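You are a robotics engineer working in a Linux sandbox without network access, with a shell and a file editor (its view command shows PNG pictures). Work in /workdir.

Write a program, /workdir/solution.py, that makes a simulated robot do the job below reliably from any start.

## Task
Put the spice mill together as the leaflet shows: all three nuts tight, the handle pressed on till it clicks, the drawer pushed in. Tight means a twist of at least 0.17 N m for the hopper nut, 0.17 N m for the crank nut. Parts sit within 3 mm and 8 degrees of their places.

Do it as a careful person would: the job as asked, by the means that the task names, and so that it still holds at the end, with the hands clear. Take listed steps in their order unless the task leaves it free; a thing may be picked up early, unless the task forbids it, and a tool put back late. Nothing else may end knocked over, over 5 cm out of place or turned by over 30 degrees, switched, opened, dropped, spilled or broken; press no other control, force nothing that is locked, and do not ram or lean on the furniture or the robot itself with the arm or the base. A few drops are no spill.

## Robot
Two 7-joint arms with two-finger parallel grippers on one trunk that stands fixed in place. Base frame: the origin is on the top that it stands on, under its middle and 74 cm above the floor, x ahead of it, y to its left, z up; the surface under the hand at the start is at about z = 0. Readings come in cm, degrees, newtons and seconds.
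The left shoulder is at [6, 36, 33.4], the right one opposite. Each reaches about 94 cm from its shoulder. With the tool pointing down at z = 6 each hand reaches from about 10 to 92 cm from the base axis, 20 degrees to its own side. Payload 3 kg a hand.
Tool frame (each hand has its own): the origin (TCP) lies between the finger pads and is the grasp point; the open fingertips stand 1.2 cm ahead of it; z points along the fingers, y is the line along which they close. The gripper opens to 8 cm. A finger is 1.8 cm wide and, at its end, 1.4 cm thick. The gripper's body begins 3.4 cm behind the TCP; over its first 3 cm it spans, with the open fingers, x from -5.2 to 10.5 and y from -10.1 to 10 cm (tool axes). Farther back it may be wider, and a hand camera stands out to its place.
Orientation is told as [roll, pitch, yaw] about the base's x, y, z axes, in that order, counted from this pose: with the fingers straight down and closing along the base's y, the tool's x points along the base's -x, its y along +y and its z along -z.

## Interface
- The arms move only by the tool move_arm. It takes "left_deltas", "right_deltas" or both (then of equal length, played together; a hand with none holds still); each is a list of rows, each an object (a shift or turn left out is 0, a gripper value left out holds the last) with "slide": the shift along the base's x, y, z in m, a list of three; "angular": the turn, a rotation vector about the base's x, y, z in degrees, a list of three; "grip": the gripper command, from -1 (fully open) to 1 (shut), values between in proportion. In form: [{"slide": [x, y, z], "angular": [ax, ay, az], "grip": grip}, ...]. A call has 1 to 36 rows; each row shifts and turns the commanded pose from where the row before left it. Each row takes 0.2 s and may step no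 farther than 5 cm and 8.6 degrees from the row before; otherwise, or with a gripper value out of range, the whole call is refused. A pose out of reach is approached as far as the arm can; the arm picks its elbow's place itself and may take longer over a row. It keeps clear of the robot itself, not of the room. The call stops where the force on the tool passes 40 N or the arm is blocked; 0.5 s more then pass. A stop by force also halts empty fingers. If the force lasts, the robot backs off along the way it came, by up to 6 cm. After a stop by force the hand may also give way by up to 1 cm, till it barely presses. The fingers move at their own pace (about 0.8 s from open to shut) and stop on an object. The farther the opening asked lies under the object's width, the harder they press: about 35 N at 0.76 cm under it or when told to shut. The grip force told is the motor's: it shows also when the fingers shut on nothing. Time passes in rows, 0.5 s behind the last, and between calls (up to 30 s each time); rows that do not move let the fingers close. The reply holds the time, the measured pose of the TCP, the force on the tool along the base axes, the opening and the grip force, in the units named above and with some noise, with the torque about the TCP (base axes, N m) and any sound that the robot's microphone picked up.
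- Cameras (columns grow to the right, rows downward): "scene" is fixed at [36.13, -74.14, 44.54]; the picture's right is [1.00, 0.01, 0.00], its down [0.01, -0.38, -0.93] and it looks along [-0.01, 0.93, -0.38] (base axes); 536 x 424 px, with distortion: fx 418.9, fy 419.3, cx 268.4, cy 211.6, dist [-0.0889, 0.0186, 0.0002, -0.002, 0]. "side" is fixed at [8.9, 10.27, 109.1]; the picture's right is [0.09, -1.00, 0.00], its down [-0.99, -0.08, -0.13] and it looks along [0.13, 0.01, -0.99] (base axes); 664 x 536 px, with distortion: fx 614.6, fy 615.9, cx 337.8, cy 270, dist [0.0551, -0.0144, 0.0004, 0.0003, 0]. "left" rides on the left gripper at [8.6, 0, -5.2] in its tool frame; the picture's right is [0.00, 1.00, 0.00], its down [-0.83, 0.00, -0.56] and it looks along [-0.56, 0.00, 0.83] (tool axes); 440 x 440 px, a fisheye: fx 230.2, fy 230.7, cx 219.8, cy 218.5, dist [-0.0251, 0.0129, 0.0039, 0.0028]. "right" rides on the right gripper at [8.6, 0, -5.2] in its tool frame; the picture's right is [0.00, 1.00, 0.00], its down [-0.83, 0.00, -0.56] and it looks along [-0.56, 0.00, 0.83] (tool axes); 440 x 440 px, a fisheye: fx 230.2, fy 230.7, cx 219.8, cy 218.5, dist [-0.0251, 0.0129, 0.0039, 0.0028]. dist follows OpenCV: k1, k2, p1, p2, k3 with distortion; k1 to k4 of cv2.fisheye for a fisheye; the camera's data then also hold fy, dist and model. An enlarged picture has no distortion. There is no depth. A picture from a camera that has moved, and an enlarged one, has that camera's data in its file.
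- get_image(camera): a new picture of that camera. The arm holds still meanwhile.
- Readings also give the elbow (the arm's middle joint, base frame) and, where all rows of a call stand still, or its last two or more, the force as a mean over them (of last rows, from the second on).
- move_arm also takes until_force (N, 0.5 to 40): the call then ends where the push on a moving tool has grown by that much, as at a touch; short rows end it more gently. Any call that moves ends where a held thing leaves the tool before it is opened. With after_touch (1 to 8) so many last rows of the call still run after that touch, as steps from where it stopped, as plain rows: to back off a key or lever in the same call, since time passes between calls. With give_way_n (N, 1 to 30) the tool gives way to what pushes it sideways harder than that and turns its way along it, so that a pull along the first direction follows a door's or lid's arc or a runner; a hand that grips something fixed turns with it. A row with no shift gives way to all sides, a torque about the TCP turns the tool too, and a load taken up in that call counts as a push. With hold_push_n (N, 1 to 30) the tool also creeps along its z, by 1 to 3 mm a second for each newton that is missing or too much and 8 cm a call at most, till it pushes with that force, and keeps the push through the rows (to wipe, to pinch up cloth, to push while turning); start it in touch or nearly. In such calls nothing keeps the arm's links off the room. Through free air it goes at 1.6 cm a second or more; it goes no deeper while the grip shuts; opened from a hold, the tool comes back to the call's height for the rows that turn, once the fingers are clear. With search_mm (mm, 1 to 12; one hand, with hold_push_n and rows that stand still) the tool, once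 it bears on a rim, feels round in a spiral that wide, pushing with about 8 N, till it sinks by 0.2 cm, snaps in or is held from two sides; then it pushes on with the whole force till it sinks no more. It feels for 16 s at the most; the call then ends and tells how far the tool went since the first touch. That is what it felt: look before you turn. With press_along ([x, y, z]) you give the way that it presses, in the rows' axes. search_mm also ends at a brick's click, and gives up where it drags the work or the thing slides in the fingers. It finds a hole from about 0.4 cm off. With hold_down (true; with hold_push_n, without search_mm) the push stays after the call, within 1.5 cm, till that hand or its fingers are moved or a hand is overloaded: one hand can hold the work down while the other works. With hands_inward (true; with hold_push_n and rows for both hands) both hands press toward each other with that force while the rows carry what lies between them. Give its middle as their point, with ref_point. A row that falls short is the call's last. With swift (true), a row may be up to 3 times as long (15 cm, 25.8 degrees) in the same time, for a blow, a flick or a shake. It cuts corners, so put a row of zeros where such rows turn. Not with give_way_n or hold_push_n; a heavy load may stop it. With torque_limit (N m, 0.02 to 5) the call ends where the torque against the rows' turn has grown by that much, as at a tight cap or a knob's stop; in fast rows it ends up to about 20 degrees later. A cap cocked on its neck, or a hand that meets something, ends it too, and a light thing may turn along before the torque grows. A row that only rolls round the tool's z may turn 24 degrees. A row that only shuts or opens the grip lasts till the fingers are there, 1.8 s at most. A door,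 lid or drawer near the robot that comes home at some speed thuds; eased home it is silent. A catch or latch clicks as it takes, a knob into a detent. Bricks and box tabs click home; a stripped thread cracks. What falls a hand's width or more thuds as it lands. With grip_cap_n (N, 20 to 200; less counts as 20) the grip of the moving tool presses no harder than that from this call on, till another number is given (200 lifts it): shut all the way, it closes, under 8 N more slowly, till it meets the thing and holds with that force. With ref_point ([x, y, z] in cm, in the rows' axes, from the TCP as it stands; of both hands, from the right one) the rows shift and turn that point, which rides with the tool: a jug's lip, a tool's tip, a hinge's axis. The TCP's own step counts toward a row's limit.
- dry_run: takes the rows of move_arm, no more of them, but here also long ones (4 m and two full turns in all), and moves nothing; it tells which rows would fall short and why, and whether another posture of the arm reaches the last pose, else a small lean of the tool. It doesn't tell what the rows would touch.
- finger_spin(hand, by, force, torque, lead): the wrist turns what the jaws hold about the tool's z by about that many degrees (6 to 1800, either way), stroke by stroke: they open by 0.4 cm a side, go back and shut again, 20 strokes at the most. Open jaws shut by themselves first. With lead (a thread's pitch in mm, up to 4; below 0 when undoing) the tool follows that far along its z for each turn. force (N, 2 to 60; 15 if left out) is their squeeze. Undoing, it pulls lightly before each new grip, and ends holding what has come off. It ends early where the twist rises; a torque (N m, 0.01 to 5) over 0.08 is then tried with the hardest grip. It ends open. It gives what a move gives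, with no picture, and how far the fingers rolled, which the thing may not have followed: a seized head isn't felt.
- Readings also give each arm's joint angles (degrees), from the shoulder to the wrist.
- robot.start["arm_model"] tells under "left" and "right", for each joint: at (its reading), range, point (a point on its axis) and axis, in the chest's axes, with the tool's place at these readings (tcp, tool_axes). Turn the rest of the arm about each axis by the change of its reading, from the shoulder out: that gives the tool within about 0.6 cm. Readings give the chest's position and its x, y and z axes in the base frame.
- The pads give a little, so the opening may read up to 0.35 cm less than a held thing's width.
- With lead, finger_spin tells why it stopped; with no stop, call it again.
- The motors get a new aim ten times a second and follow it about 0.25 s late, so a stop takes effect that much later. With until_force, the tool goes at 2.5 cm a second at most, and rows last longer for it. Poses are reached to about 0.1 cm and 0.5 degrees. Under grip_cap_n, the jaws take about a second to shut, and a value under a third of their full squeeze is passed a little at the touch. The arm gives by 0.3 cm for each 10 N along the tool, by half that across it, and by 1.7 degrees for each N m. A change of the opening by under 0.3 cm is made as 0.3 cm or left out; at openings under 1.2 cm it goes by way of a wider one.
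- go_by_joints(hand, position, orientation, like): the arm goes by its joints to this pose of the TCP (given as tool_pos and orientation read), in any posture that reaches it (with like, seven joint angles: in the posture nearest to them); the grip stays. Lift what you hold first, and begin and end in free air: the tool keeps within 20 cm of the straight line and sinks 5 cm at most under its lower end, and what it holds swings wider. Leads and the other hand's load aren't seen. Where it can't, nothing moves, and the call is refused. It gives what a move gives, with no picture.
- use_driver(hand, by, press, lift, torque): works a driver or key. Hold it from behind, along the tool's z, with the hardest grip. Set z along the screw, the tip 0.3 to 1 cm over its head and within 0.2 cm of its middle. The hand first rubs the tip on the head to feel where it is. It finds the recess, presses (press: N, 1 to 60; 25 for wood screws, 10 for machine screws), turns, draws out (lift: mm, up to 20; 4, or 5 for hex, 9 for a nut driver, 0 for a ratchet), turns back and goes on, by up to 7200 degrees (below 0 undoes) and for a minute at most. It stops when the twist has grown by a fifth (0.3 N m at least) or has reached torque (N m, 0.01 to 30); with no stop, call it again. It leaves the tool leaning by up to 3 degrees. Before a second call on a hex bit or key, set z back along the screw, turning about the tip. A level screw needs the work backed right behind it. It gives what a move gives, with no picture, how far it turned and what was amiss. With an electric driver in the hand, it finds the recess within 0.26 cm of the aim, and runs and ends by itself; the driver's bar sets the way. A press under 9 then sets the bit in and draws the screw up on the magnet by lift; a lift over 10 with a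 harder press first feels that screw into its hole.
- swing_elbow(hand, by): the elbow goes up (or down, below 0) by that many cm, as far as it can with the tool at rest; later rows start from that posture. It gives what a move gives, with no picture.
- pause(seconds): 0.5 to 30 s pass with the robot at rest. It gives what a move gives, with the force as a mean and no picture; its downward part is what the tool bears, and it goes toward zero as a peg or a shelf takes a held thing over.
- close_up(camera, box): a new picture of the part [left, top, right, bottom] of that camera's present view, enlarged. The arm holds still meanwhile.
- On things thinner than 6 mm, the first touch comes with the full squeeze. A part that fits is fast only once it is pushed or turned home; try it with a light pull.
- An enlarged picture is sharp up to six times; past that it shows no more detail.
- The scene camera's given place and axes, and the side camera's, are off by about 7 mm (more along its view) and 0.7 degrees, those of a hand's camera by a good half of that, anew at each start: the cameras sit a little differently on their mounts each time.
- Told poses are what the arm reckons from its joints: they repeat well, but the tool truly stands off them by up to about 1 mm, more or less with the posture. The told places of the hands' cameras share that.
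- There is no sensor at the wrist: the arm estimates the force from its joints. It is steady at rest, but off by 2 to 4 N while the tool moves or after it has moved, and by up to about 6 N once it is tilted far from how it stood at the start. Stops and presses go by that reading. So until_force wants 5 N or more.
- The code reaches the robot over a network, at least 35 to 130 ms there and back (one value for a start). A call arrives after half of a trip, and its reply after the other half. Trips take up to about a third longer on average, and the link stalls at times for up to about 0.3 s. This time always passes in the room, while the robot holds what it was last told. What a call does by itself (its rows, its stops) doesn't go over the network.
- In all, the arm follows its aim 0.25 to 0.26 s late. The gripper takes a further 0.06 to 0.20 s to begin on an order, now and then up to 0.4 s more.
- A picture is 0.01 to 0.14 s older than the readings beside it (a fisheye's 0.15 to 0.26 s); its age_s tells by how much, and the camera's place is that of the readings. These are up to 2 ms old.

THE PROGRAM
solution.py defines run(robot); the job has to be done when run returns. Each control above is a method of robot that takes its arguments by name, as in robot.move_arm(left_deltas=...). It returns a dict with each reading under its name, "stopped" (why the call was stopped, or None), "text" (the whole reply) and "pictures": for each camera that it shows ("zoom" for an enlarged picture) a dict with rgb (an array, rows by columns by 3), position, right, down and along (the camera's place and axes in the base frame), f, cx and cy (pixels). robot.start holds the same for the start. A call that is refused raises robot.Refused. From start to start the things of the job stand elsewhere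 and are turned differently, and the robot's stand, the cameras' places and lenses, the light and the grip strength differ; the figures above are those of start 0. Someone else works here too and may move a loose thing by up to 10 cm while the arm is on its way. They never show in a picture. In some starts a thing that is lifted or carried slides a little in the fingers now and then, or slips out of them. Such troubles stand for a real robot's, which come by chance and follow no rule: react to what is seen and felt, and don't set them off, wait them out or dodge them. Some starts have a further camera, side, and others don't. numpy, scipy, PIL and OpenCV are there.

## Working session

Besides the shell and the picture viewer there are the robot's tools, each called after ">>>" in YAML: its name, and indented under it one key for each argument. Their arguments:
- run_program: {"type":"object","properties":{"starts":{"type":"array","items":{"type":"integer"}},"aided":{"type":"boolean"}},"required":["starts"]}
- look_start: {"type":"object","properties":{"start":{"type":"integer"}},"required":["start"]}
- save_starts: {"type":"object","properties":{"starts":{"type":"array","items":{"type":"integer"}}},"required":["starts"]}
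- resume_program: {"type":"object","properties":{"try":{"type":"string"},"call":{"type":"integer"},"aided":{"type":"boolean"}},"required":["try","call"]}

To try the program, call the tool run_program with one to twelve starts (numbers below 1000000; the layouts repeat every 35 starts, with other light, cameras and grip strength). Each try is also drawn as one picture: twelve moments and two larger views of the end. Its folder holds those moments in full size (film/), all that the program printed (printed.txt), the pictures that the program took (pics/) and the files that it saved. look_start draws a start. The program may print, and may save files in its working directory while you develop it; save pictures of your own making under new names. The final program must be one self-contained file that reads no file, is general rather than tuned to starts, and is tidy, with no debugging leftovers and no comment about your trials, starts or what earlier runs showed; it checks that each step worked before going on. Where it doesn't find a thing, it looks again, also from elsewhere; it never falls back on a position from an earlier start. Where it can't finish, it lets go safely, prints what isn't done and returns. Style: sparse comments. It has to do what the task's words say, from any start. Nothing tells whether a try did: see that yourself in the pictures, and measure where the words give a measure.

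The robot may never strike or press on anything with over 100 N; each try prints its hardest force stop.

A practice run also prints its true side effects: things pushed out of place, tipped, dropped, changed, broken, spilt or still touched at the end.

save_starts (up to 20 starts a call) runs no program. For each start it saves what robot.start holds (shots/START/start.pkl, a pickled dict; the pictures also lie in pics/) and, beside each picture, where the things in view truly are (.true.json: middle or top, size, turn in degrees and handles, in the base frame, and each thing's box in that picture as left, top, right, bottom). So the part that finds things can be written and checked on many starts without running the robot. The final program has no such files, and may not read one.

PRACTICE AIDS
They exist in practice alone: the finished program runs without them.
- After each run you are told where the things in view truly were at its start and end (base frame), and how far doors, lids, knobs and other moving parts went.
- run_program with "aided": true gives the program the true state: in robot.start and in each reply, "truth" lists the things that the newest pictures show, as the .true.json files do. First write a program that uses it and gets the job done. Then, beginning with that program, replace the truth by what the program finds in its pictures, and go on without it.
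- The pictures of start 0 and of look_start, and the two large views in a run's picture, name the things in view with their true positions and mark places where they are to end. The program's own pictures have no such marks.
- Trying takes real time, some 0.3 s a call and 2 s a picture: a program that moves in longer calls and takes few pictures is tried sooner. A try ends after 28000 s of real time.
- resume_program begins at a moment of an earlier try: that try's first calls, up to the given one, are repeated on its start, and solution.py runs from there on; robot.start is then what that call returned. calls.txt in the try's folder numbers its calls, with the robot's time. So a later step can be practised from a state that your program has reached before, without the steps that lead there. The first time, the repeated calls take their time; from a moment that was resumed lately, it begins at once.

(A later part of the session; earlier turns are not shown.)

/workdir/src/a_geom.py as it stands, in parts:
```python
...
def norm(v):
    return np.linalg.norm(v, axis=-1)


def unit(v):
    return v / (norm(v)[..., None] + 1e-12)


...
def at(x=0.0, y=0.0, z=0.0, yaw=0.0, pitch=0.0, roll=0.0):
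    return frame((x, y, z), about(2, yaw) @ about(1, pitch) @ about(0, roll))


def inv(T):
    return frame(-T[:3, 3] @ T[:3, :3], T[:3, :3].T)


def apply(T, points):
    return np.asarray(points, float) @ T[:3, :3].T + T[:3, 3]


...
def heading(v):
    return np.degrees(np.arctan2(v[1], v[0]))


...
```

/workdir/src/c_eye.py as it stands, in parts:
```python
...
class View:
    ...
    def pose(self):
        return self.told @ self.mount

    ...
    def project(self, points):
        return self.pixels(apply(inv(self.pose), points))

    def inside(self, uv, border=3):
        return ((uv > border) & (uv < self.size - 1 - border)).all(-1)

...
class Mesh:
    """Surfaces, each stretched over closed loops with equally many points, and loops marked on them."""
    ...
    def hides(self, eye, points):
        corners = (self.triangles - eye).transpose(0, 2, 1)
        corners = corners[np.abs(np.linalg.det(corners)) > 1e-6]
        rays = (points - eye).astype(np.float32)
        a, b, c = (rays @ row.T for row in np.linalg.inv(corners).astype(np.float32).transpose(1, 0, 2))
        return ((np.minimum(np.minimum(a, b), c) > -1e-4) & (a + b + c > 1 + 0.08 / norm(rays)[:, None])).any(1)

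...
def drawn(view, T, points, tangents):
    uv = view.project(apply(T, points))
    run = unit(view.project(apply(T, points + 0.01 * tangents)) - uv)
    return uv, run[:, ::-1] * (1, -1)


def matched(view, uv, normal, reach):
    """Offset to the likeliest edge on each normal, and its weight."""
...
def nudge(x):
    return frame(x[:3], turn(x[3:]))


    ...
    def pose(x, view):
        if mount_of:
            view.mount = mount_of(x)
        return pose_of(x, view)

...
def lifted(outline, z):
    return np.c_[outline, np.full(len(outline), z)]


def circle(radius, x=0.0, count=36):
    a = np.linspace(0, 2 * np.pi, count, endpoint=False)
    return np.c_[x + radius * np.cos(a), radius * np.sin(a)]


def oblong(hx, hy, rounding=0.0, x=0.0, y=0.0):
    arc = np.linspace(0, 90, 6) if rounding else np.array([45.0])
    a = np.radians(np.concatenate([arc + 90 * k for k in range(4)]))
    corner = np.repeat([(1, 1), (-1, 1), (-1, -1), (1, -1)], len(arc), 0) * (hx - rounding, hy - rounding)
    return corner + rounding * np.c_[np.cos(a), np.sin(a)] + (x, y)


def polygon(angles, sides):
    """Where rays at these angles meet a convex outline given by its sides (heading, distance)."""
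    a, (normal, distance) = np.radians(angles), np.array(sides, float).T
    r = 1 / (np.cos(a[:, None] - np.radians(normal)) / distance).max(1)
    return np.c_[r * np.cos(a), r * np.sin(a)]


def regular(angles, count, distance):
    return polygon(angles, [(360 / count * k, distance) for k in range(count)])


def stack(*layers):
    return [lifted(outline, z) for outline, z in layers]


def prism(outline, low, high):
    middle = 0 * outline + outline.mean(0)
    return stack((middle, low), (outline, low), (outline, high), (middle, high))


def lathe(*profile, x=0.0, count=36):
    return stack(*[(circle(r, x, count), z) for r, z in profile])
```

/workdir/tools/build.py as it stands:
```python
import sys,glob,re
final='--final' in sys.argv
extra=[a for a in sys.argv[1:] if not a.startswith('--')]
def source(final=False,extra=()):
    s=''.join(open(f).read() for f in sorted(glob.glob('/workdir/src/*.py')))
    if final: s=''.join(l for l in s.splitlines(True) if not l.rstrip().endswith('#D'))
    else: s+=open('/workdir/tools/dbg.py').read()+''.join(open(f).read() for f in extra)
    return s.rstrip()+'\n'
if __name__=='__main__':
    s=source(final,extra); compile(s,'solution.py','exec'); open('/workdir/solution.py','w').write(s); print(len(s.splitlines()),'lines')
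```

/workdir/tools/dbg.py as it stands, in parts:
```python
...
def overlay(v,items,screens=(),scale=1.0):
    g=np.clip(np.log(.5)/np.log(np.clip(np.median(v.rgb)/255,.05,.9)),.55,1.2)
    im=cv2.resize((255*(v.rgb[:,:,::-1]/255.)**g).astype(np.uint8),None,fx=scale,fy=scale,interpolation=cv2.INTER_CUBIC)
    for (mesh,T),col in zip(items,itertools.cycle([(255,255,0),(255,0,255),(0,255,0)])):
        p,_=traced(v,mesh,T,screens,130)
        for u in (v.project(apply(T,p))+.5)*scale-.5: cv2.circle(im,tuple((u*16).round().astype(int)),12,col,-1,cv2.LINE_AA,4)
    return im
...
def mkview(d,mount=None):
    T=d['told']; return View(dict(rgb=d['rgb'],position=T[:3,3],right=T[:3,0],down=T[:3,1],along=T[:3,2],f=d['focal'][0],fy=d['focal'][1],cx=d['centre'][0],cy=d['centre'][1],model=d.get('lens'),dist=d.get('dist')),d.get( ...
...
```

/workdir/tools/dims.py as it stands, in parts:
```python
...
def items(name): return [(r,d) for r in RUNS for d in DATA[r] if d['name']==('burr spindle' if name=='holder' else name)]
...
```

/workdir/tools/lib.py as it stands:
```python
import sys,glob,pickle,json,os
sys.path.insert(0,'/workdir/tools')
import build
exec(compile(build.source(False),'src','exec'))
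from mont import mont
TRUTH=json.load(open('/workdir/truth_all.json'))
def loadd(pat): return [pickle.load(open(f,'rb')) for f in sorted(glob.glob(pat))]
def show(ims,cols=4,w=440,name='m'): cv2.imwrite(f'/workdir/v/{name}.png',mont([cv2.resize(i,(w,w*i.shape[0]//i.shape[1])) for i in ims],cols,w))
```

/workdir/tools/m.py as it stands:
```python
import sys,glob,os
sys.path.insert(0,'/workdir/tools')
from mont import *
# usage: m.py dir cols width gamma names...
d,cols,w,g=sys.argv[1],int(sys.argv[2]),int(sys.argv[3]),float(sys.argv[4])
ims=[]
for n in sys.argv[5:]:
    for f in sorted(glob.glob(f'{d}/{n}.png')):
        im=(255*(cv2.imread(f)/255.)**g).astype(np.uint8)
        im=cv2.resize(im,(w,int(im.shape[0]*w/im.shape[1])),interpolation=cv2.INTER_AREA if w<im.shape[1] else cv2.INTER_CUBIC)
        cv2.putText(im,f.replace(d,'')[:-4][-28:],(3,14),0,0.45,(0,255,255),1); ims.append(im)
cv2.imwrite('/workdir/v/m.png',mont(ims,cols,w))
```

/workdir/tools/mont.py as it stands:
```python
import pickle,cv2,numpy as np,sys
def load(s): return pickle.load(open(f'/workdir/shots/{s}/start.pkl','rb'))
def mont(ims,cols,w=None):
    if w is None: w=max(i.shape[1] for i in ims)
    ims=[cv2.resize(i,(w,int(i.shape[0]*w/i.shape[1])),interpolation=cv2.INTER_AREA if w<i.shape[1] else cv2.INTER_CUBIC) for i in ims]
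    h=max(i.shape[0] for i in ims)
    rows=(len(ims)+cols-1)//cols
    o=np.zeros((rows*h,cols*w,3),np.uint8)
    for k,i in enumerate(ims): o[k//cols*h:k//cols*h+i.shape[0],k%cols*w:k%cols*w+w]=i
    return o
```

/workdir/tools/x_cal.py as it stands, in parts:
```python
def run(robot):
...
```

View /workdir/v/m.png

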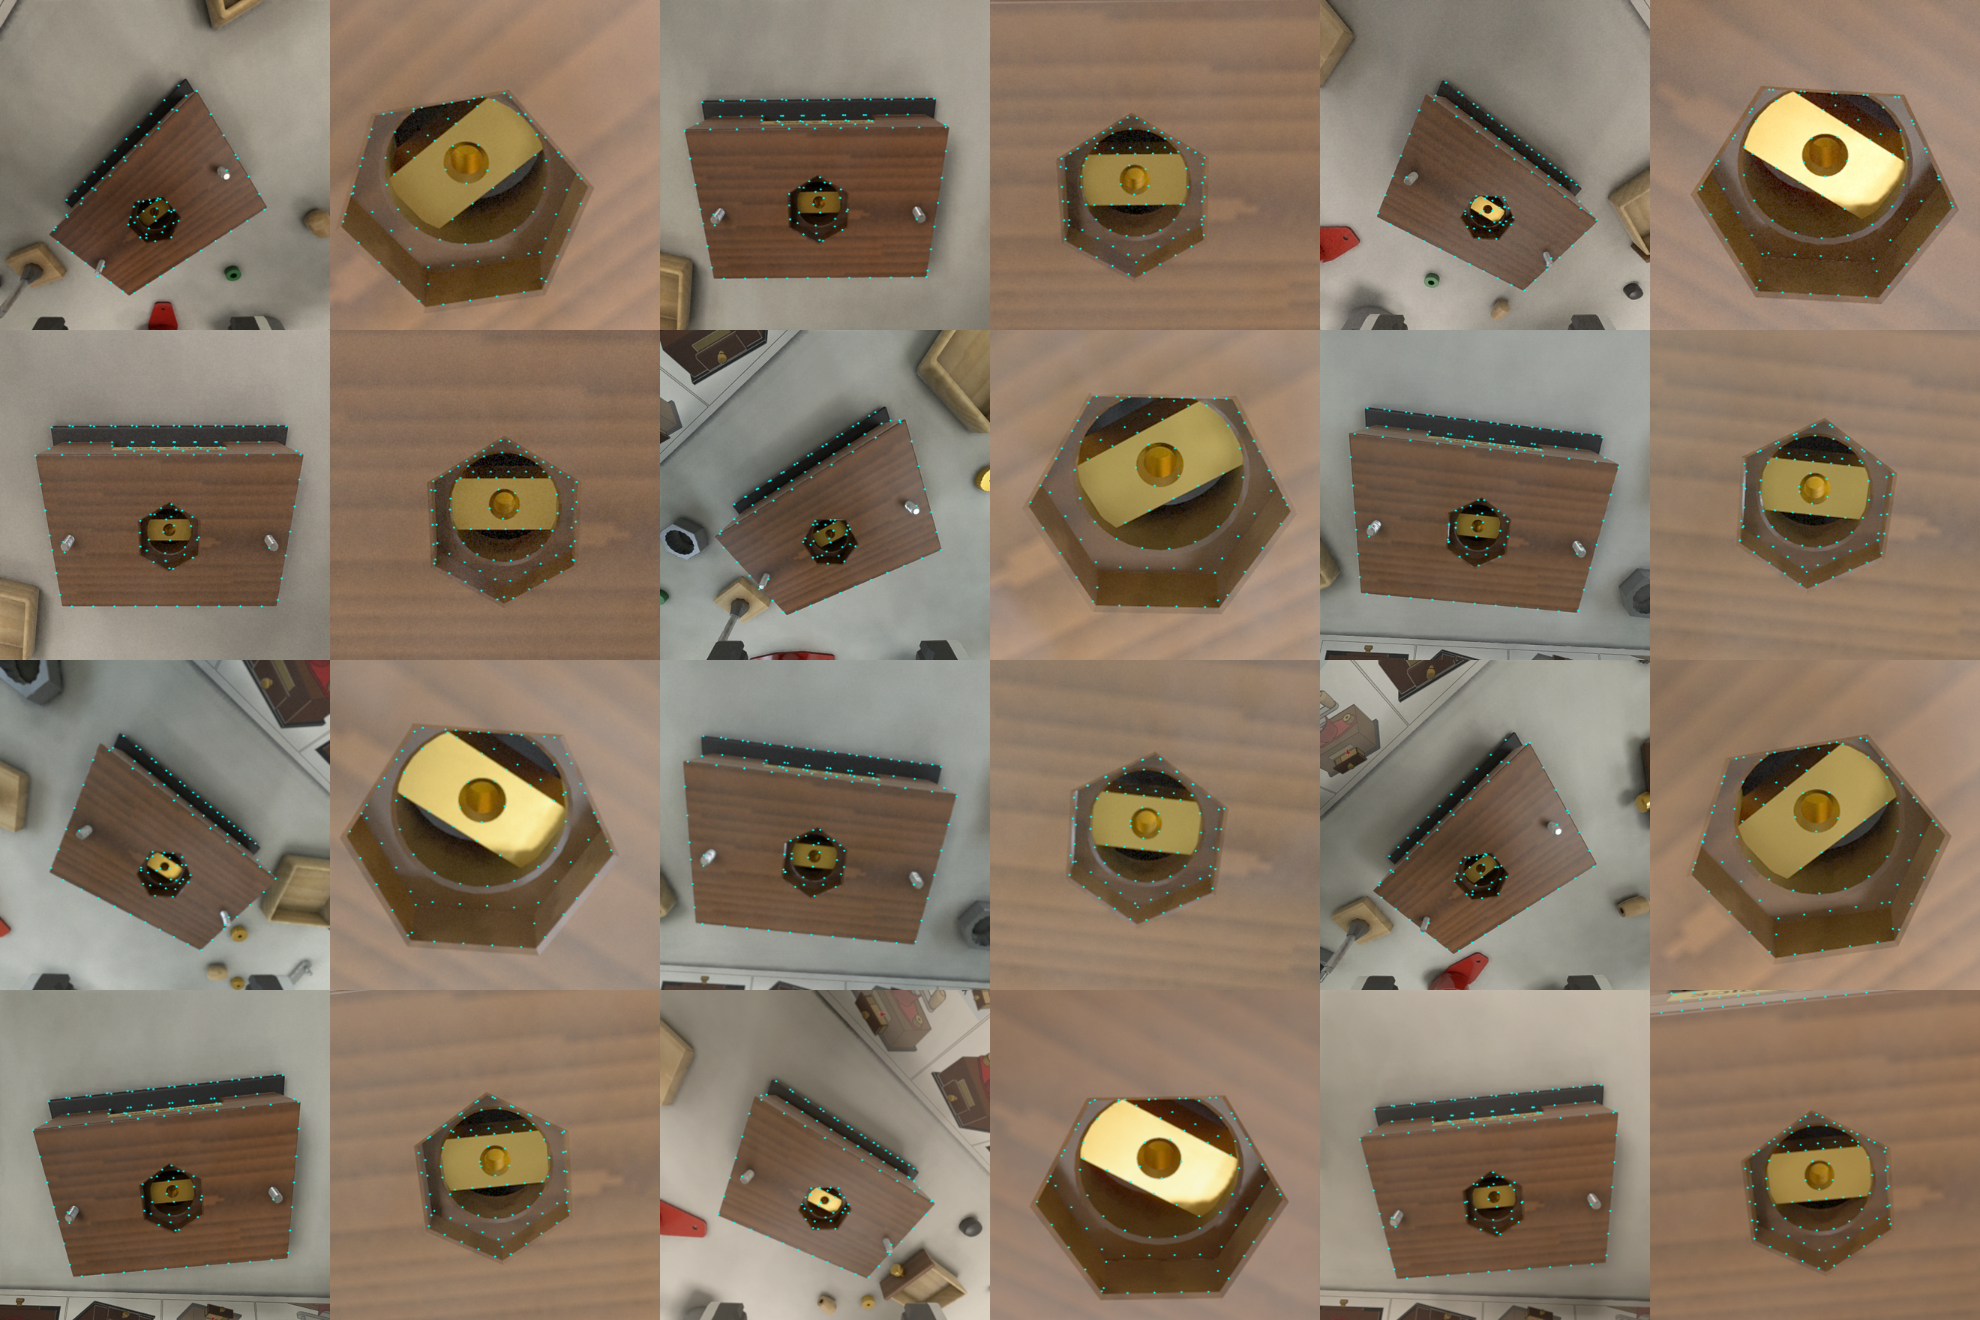

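```bash
cd /workdir; cat > tools/bundle.py <<'E'
from lib import *
def trace_idx(view,mesh,T,screens=(),count=300):
    eye=apply(inv(T),view.pose[:3,3]); facing=np.einsum('eij,ej->ei',mesh.normals,mesh.edges.mean(1)-eye)
    idx=np.flatnonzero(mesh.sharp|(facing.prod(1)<0)); e=mesh.edges[idx]; run=e[:,1]-e[:,0]
    seen=norm(np.cross(run,unit(e.mean(1)-eye)))+1e-6; end=np.cumsum(seen); s=(np.arange(10*count)+.5)*end[-1]/(10*count)
    i=np.searchsorted(end,s); f=(end[i]-s)/seen[i]; p=e[i,1]-run[i]*f[:,None]
    keep=np.flatnonzero(view.inside(view.project(apply(T,p)))); keep=keep[::len(keep)//(2*count)+1]
    for sc,S in ((mesh,T),*screens): keep=keep[~sc.hides(apply(inv(S),view.pose[:3,3]),apply(inv(S)@T,p[keep]))]
    return idx[i[keep]],f[keep]
def pts(mesh,i,f): e=mesh.edges[i]; return e[:,1]-(e[:,1]-e[:,0])*f[:,None],unit(e[:,1]-e[:,0])
def bundle(shape,p0,obs,npar,spread,stages=(4,3,2,1.5,1.3,1.3),psd=.2):
    """obs: (view, idx of pose params, fn(x_sub)->(mount,T)); returns shape dict,x"""
    names=list(p0); p=np.array([p0[n] for n in names],float); x=np.zeros(npar); n=len(p); pi=p.copy()
    for reach in stages:
        M=shape(**dict(zip(names,p))); Ms=[shape(**dict(zip(names,p+d))) for d in 1e-3*np.eye(n)]
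        H=np.diag(np.r_[[psd**-2]*n,np.array(spread,float)**-2]); g=-np.r_[(p-pi)/psd**2,x/np.array(spread)**2]; res=[]
        for v,ix,fn in obs:
            v.mount,T=fn(x[ix]); i,f=trace_idx(v,M,T); P,tan=pts(M,i,f)
            if len(P)<5: continue
            uv,nr=drawn(v,T,P,tan); off,w=matched(v,uv,nr,reach)
            J=[((v.project(apply(T,pts(m,i,f)[0]))-uv)*nr).sum(1)/1e-3 if len(m.edges)==len(M.edges) else 0*off for m in Ms]
            for d in 1e-3*np.eye(len(ix)):
                v.mount,T2=fn(x[ix]+d); J.append(((v.project(apply(T2,P))-uv)*nr).sum(1)/1e-3)
            v.mount,T=fn(x[ix]); J=np.array(J).T; w=w*.3/reach**2; k=np.r_[np.arange(n),n+np.array(ix)]
            H[np.ix_(k,k)]+=J.T@(J*w[:,None]); g[k]+=J.T@(w*off); res.append(np.sqrt((w*off**2).sum()/w.sum()))
        d=np.linalg.solve(H,g); p+=d[:n]; x+=d[n:]
        print(reach,np.mean(res).round(2))
    sd=np.sqrt(np.diag(np.linalg.inv(H)))[:n]
    print(' '.join(f'{a}={b:.3f}({s:.3f})' for a,b,s in zip(names,p,sd)))
    return dict(zip(names,p)),x
E
cat > tools/t_case.py <<'E'
from bundle import *
def shape(hx,hy,top,sill,px,py,pa,floor,bore,bear,bw,ch,sx,stop,sr,sl,slh,lab,l0,l1,po,chz,p0):
    def onf(hw,lo,hi): return apply(at(0,-hy,roll=90),lifted(oblong(hw,(hi-lo)/2,y=(hi+lo)/2),0))
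    corner=heading((hx,hy)); angles=np.sort(np.r_[0:360:10,corner,180-corner,180+corner,360-corner])
    body=polygon(angles,[(0,hx),(90,hy),(180,hx),(270,hy)]); pocket=regular(angles,6,pa); b=bore*unit(body)
    wood=stack((.9*body,sill),(body,sill),(body,top),(pocket*po/pa,top),(pocket,top-chz),(pocket,floor),(b,floor),(b,5.5))
    studs=[lathe((sr,top),(sr,stop-.1),(.22,stop),(0,stop),x=x,count=16) for x in (sx,-sx)]
    return Mesh(prism(oblong(px,py,.3),p0,sill),wood,prism(oblong(2.5,bw),5.6,bear),*studs,marks=[lifted(circle(ch),bear),lifted(pocket,top-chz),lifted(pocket*po/pa,top),onf(sl,sill,slh),onf(lab,l0,l1)])
p0=dict(hx=8.66,hy=5.47,top=8.5,sill=1.,px=9.46,py=6.56,pa=2.14,floor=6.8,bore=1.7,bear=6.3,bw=.81,ch=.48,sx=7.2,stop=10.5,sr=.3,sl=4.28,slh=4.5,lab=4,l0=4.95,l1=6.55,po=2.25,chz=.1,p0=.2)
cal=pickle.load(open('/workdir/cal0.pkl','rb')); obs=[]; spread=[]
for (st,h),(x0,T0) in cal.items():
    base=len(spread); spread+=[.3]*6+[.3,.3,.03,.5,.05,.05]
    for k,d in enumerate(loadd(f'/workdir/runs/008_start{st}/d*_{h}[j0t].pkl')):
        if k%2==0: b2=len(spread); spread+=[.01]*3+[.04]*3
        obs.append((mkview(d),list(range(base,base+12))+list(range(b2,b2+6)),lambda x,x0=x0,T0=T0:(nudge(x[12:18])@nudge(x0[:6]+x[:6]),T0@at(*x[6:12]))))
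p,x=bundle(shape,p0,obs,len(spread),spread)
for i,k in enumerate(cal): print(k,(cal[k][0][:6]+x[i*84:i*84+6]).round(3),x[i*84+6:i*84+12].round(3),x[i*84+12:i*84+84].reshape(-1,6).std(0).round(3))
pickle.dump({k:cal[k][0][:6]+x[i*84:i*84+6] for i,k in enumerate(cal)},open('/workdir/cal1.pkl','wb'))
M=shape(**p); show([overlay(v,[(M,fn(x[ix])[1])],scale=1.4) for v,ix,fn in [obs[i] for i in (16,17,23,13,44,45)]],3,616)
E
cd tools; OMP_NUM_THREADS=1 python3 t_case.py
```

```text
4 1.33
3 0.97
2 0.75
1.5 0.6
1.3 0.53
1.3 0.53
hx=8.649(0.005) hy=5.487(0.004) top=8.600(0.014) sill=0.771(0.029) px=9.491(0.010) py=6.598(0.005) pa=2.147(0.001) floor=6.916(0.014) bore=1.700(0.001) bear=6.419(0.014) bw=0.811(0.001) ch=0.484(0.001) sx=7.203(0.009) stop=10.427(0.032) sr=0.302(0.006) sl=4.270(0.022) slh=4.551(0.036) lab=4.049(0.028) l0=4.563(0.036) l1=6.550(0.033) po=2.239(0.001) chz=0.097(0.002) p0=0.534(0.045)
(6, 'left') [ 0.659 -0.223 -0.266  0.054  0.052  0.069] [ 0.007 -0.002 -0.001 -0.031 -0.046  0.023] [0.003 0.003 0.004 0.019 0.018 0.005]
(6, 'right') [-0.007 -0.076 -0.077 -0.084 -0.272  0.117] [ 0.005 -0.006 -0.001 -0.018 -0.043 -0.005] [0.001 0.003 0.004 0.016 0.007 0.003]
(18, 'left') [-0.096  0.192  0.408 -0.133 -0.031  0.354] [ 0.003 -0.005 -0.001 -0.064 -0.036 -0.08 ] [0.006 0.003 0.003 0.02  0.028 0.006]
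(18, 'right') [ 0.394  0.157  0.674  0.165 -0.095 -0.188] [-0.001 -0.    -0.001 -0.006 -0.     0.   ] [0.002 0.003 0.003 0.014 0.01  0.004]
(33, 'left') [ 0.024 -0.064  0.143 -0.147 -0.034  0.241] [ 0.    -0.004 -0.002 -0.007  0.009 -0.05 ] [0.003 0.003 0.003 0.016 0.016 0.003]
(33, 'right') [ 0.081 -0.158 -0.689  0.106 -0.262 -0.01 ] [-0.001 -0.004 -0.001 -0.036  0.012 -0.025] [0.003 0.003 0.003 0.021 0.015 0.008]
```

View /workdir/v/m.png

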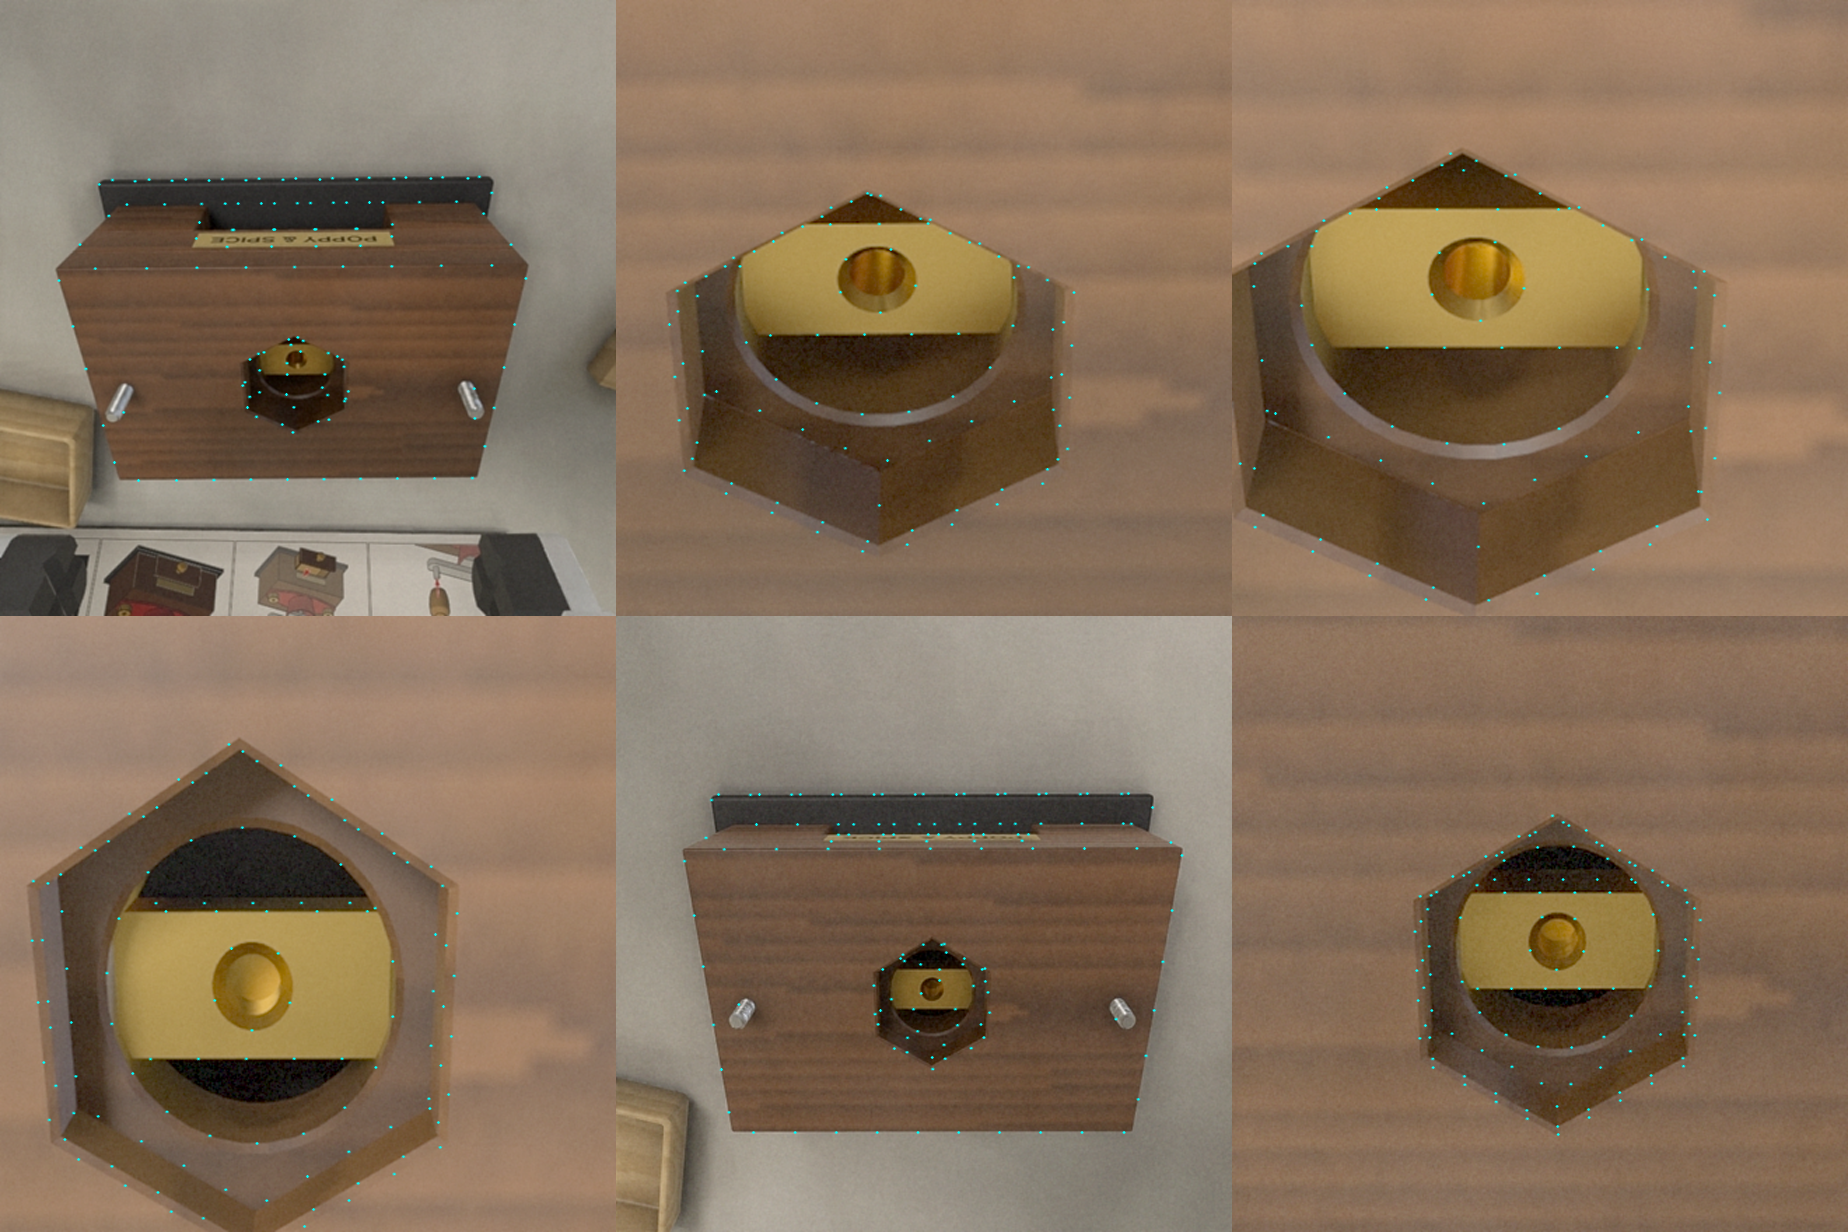

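```bash
cd /workdir; head -12 runs/008_start6/calls.txt | cut -c1-220; grep -h -i -E "refus|Error|Traceback" runs/*/printed.txt | head; python3 - <<'E'
import pickle,numpy as np
for s in range(0,35,3):
    d=pickle.load(open(f'shots/{s}/start.pkl','rb'))
    print(s,d['left_tool_pos'],d['left_orientation'],d['right_tool_pos'],d['right_orientation'],np.round(d['arm_model']['left']['point'][0],1),d['chest position'],list(d['pictures']))
print(d.keys()); print(d['arm_model']['left']['range'])
E
python3 tools/m.py runs/008_start18 3 640 0.6 '*fing'
```

```text
1 2.2 s go_by_joints
2 3.7 s go_by_joints
3 5.7 s go_by_joints
4 7.5 s go_by_joints
5 13.4 s go_by_joints
6 14.5 s pause
7 14.7 s close_up
8 14.8 s close_up
9 17.1 s go_by_joints
10 18.2 s pause
11 18.3 s close_up
12 18.6 s close_up
Traceback (most recent call last):
KeyError: 'left_tool_pos'
Traceback (most recent call last):
Refused: 472 is not a number from 0 to 440
refused it found no way there; nothing moved
refused it found no way there; nothing moved
refused it found no way there; nothing moved
0 [54.75, 27.64, 37.65] [0.0, 0.0, -0.1] [63.47, -15.42, 29.52] [0.0, 0.0, 0.0] [ 6. 36.  0.] [-0.0, -0.01, 33.4] ['scene', 'right', 'left', 'side']
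3 [56.6, 30.1, 31.62] [0.0, 0.0, -0.1] [62.62, -14.13, 38.27] [0.0, 0.0, -0.1] [ 6. 36.  0.] [-0.02, -0.01, 33.4] ['scene', 'right', 'left', 'side']
6 [54.55, 7.16, 32.15] [0.0, 0.0, 0.0] [50.85, -43.37, 35.54] [0.0, 0.0, 0.0] [ 6. 36.  0.] [-0.0, -0.0, 33.4] ['scene', 'right', 'left', 'side']
9 [56.28, 37.88, 30.44] [0.0, 0.0, -0.1] [62.08, -15.57, 29.38] [0.0, 0.0, 0.0] [ 6. 36.  0.] [-0.01, -0.0, 33.4] ['scene', 'right', 'left', 'side']
12 [55.19, 19.84, 28.29] [-0.1, 0.0, -0.1] [47.82, -25.93, 37.66] [0.0, 0.0, -0.1] [ 6. 36.  0.] [-0.01, 0.01, 33.38] ['scene', 'right', 'left', 'side']
15 [62.77, 21.65, 28.67] [0.0, 0.0, 0.0] [50.67, -19.04, 38.32] [0.0, 0.0, 0.0] [ 6. 36.  0.] [0.0, -0.01, 33.42] ['scene', 'right', 'left', 'side']
18 [52.05, 9.04, 36.57] [-0.1, 0.1, 0.1] [58.83, -29.92, 33.76] [0.0, 0.0, 0.0] [ 6. 36.  0.] [0.03, -0.01, 33.41] ['scene', 'right', 'left', 'side']
21 [55.78, 4.36, 36.05] [0.0, 0.1, 0.0] [38.1, -34.4, 33.2] [-0.1, 0.0, 0.0] [ 6. 36.  0.] [-0.0, -0.0, 33.42] ['scene', 'right', 'left', 'side']
24 [57.7, 33.0, 37.24] [0.0, 0.0, -0.2] [57.51, -17.58, 32.73] [-0.1, 0.0, 0.0] [ 6. 36.  0.] [0.0, 0.01, 33.41] ['scene', 'right', 'left', 'side']
27 [67.47, 18.24, 38.33] [-0.1, 0.0, -0.1] [53.82, -31.02, 27.73] [-0.1, 0.1, 0.2] [ 6. 36.  0.] [-0.01, 0.0, 33.4] ['scene', 'right', 'left', 'side']
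30 [51.84, 38.2, 37.63] [0.0, 0.0, 0.0] [48.3, -4.79, 36.53] [0.0, 0.0, 0.0] [ 6. 36.  0.] [-0.02, -0.01, 33.41] ['scene', 'right', 'left', 'side']
33 [51.6, 15.69, 34.05] [0.0, 0.0, -0.1] [51.46, -27.0, 35.44] [-0.1, -0.1, 0.0] [ 6. 36.  0.] [-0.01, -0.02, 33.4] ['scene', 'right', 'left', 'side']
dict_keys(['stopped', 'text', 'time_s', 'left_tool_pos', 'left_orientation', 'left_force', 'left_moment', 'left_width', 'left_grip_force', 'left_joint angles', 'left_elbow', 'right_tool_pos', 'right_orientation', 'right_force', 'right_moment', 'right_width', 'right_grip_force', 'right_joint angles', 'right_elbow', 'chest position', 'chest axes', 'pictures', 'arm_model'])
[[-164.0, 164.0], [-99.0, 99.0], [-164.0, 164.0], [6.0, 174.0], [-164.0, 164.0], [-33.0, 179.0], [-209.0, 119.0]]
```

View /workdir/v/m.png

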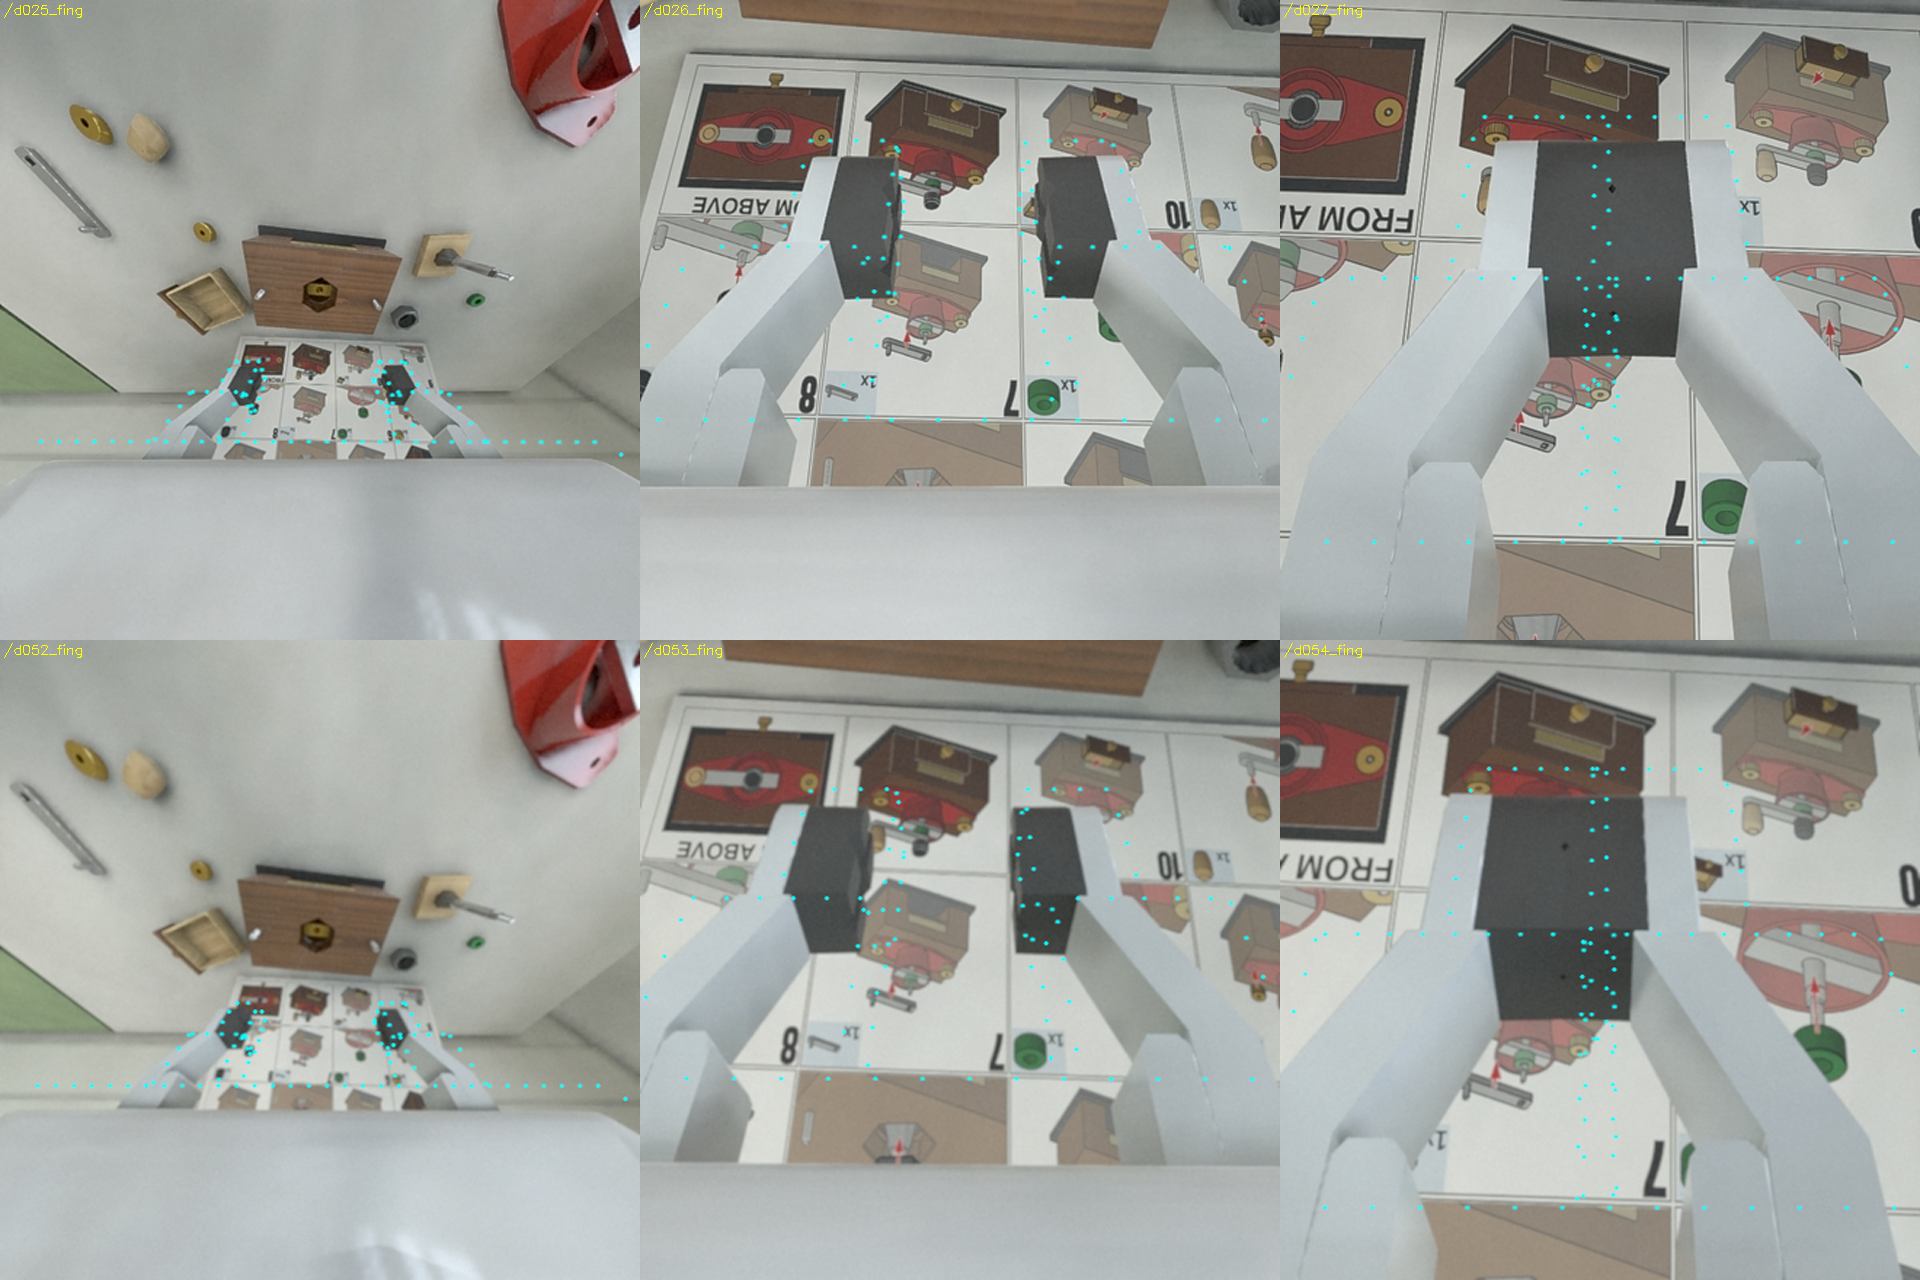

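```bash
cd /workdir/tools; cat > t_fing.py <<'E'
from bundle import *
cal=pickle.load(open('/workdir/cal1.pkl','rb')); ims=[]
for (st,h),m in cal.items():
    ds=[d for d in loadd(f'/workdir/runs/008_start{st}/d*_fing.pkl') if d['hand']==h]
    for d in ds[1:]:
        v=mkview(d,nudge(m)); im=overlay(v,[],scale=1.45); w=max(d['w'],0)
        for side in(-1,1):
            for (a,b) in (((.9,0,1.2),(.9,1.2,1.2)),((.9,0,-.9),(.9,1.2,-.9)),((.9,0,-.9),(.9,0,1.2)),((-.9,0,-.9),(-.9,.8,-.9)),((.9,.8,1.2),(.9,.8,-.9)),((2.0,0,-3.4),(2.0,3,-3.4))):
                P=np.linspace(a,b,8); P[:,1]=side*(P[:,1]+w/2)
                for u in (v.project(apply(d['tool'],P))+.5)*1.45-.5: cv2.circle(im,tuple((u*16).round().astype(int)),14,(0,255,255),-1,cv2.LINE_AA,4)
        cv2.putText(im,f"{st}{h} {d['w']}",(5,20),0,.6,(0,0,255),2); ims.append(im)
show(ims[::2][:3]+ims[1::2],3,638)
E
OMP_NUM_THREADS=1 python3 t_fing.py
```

```text
(no output)
```

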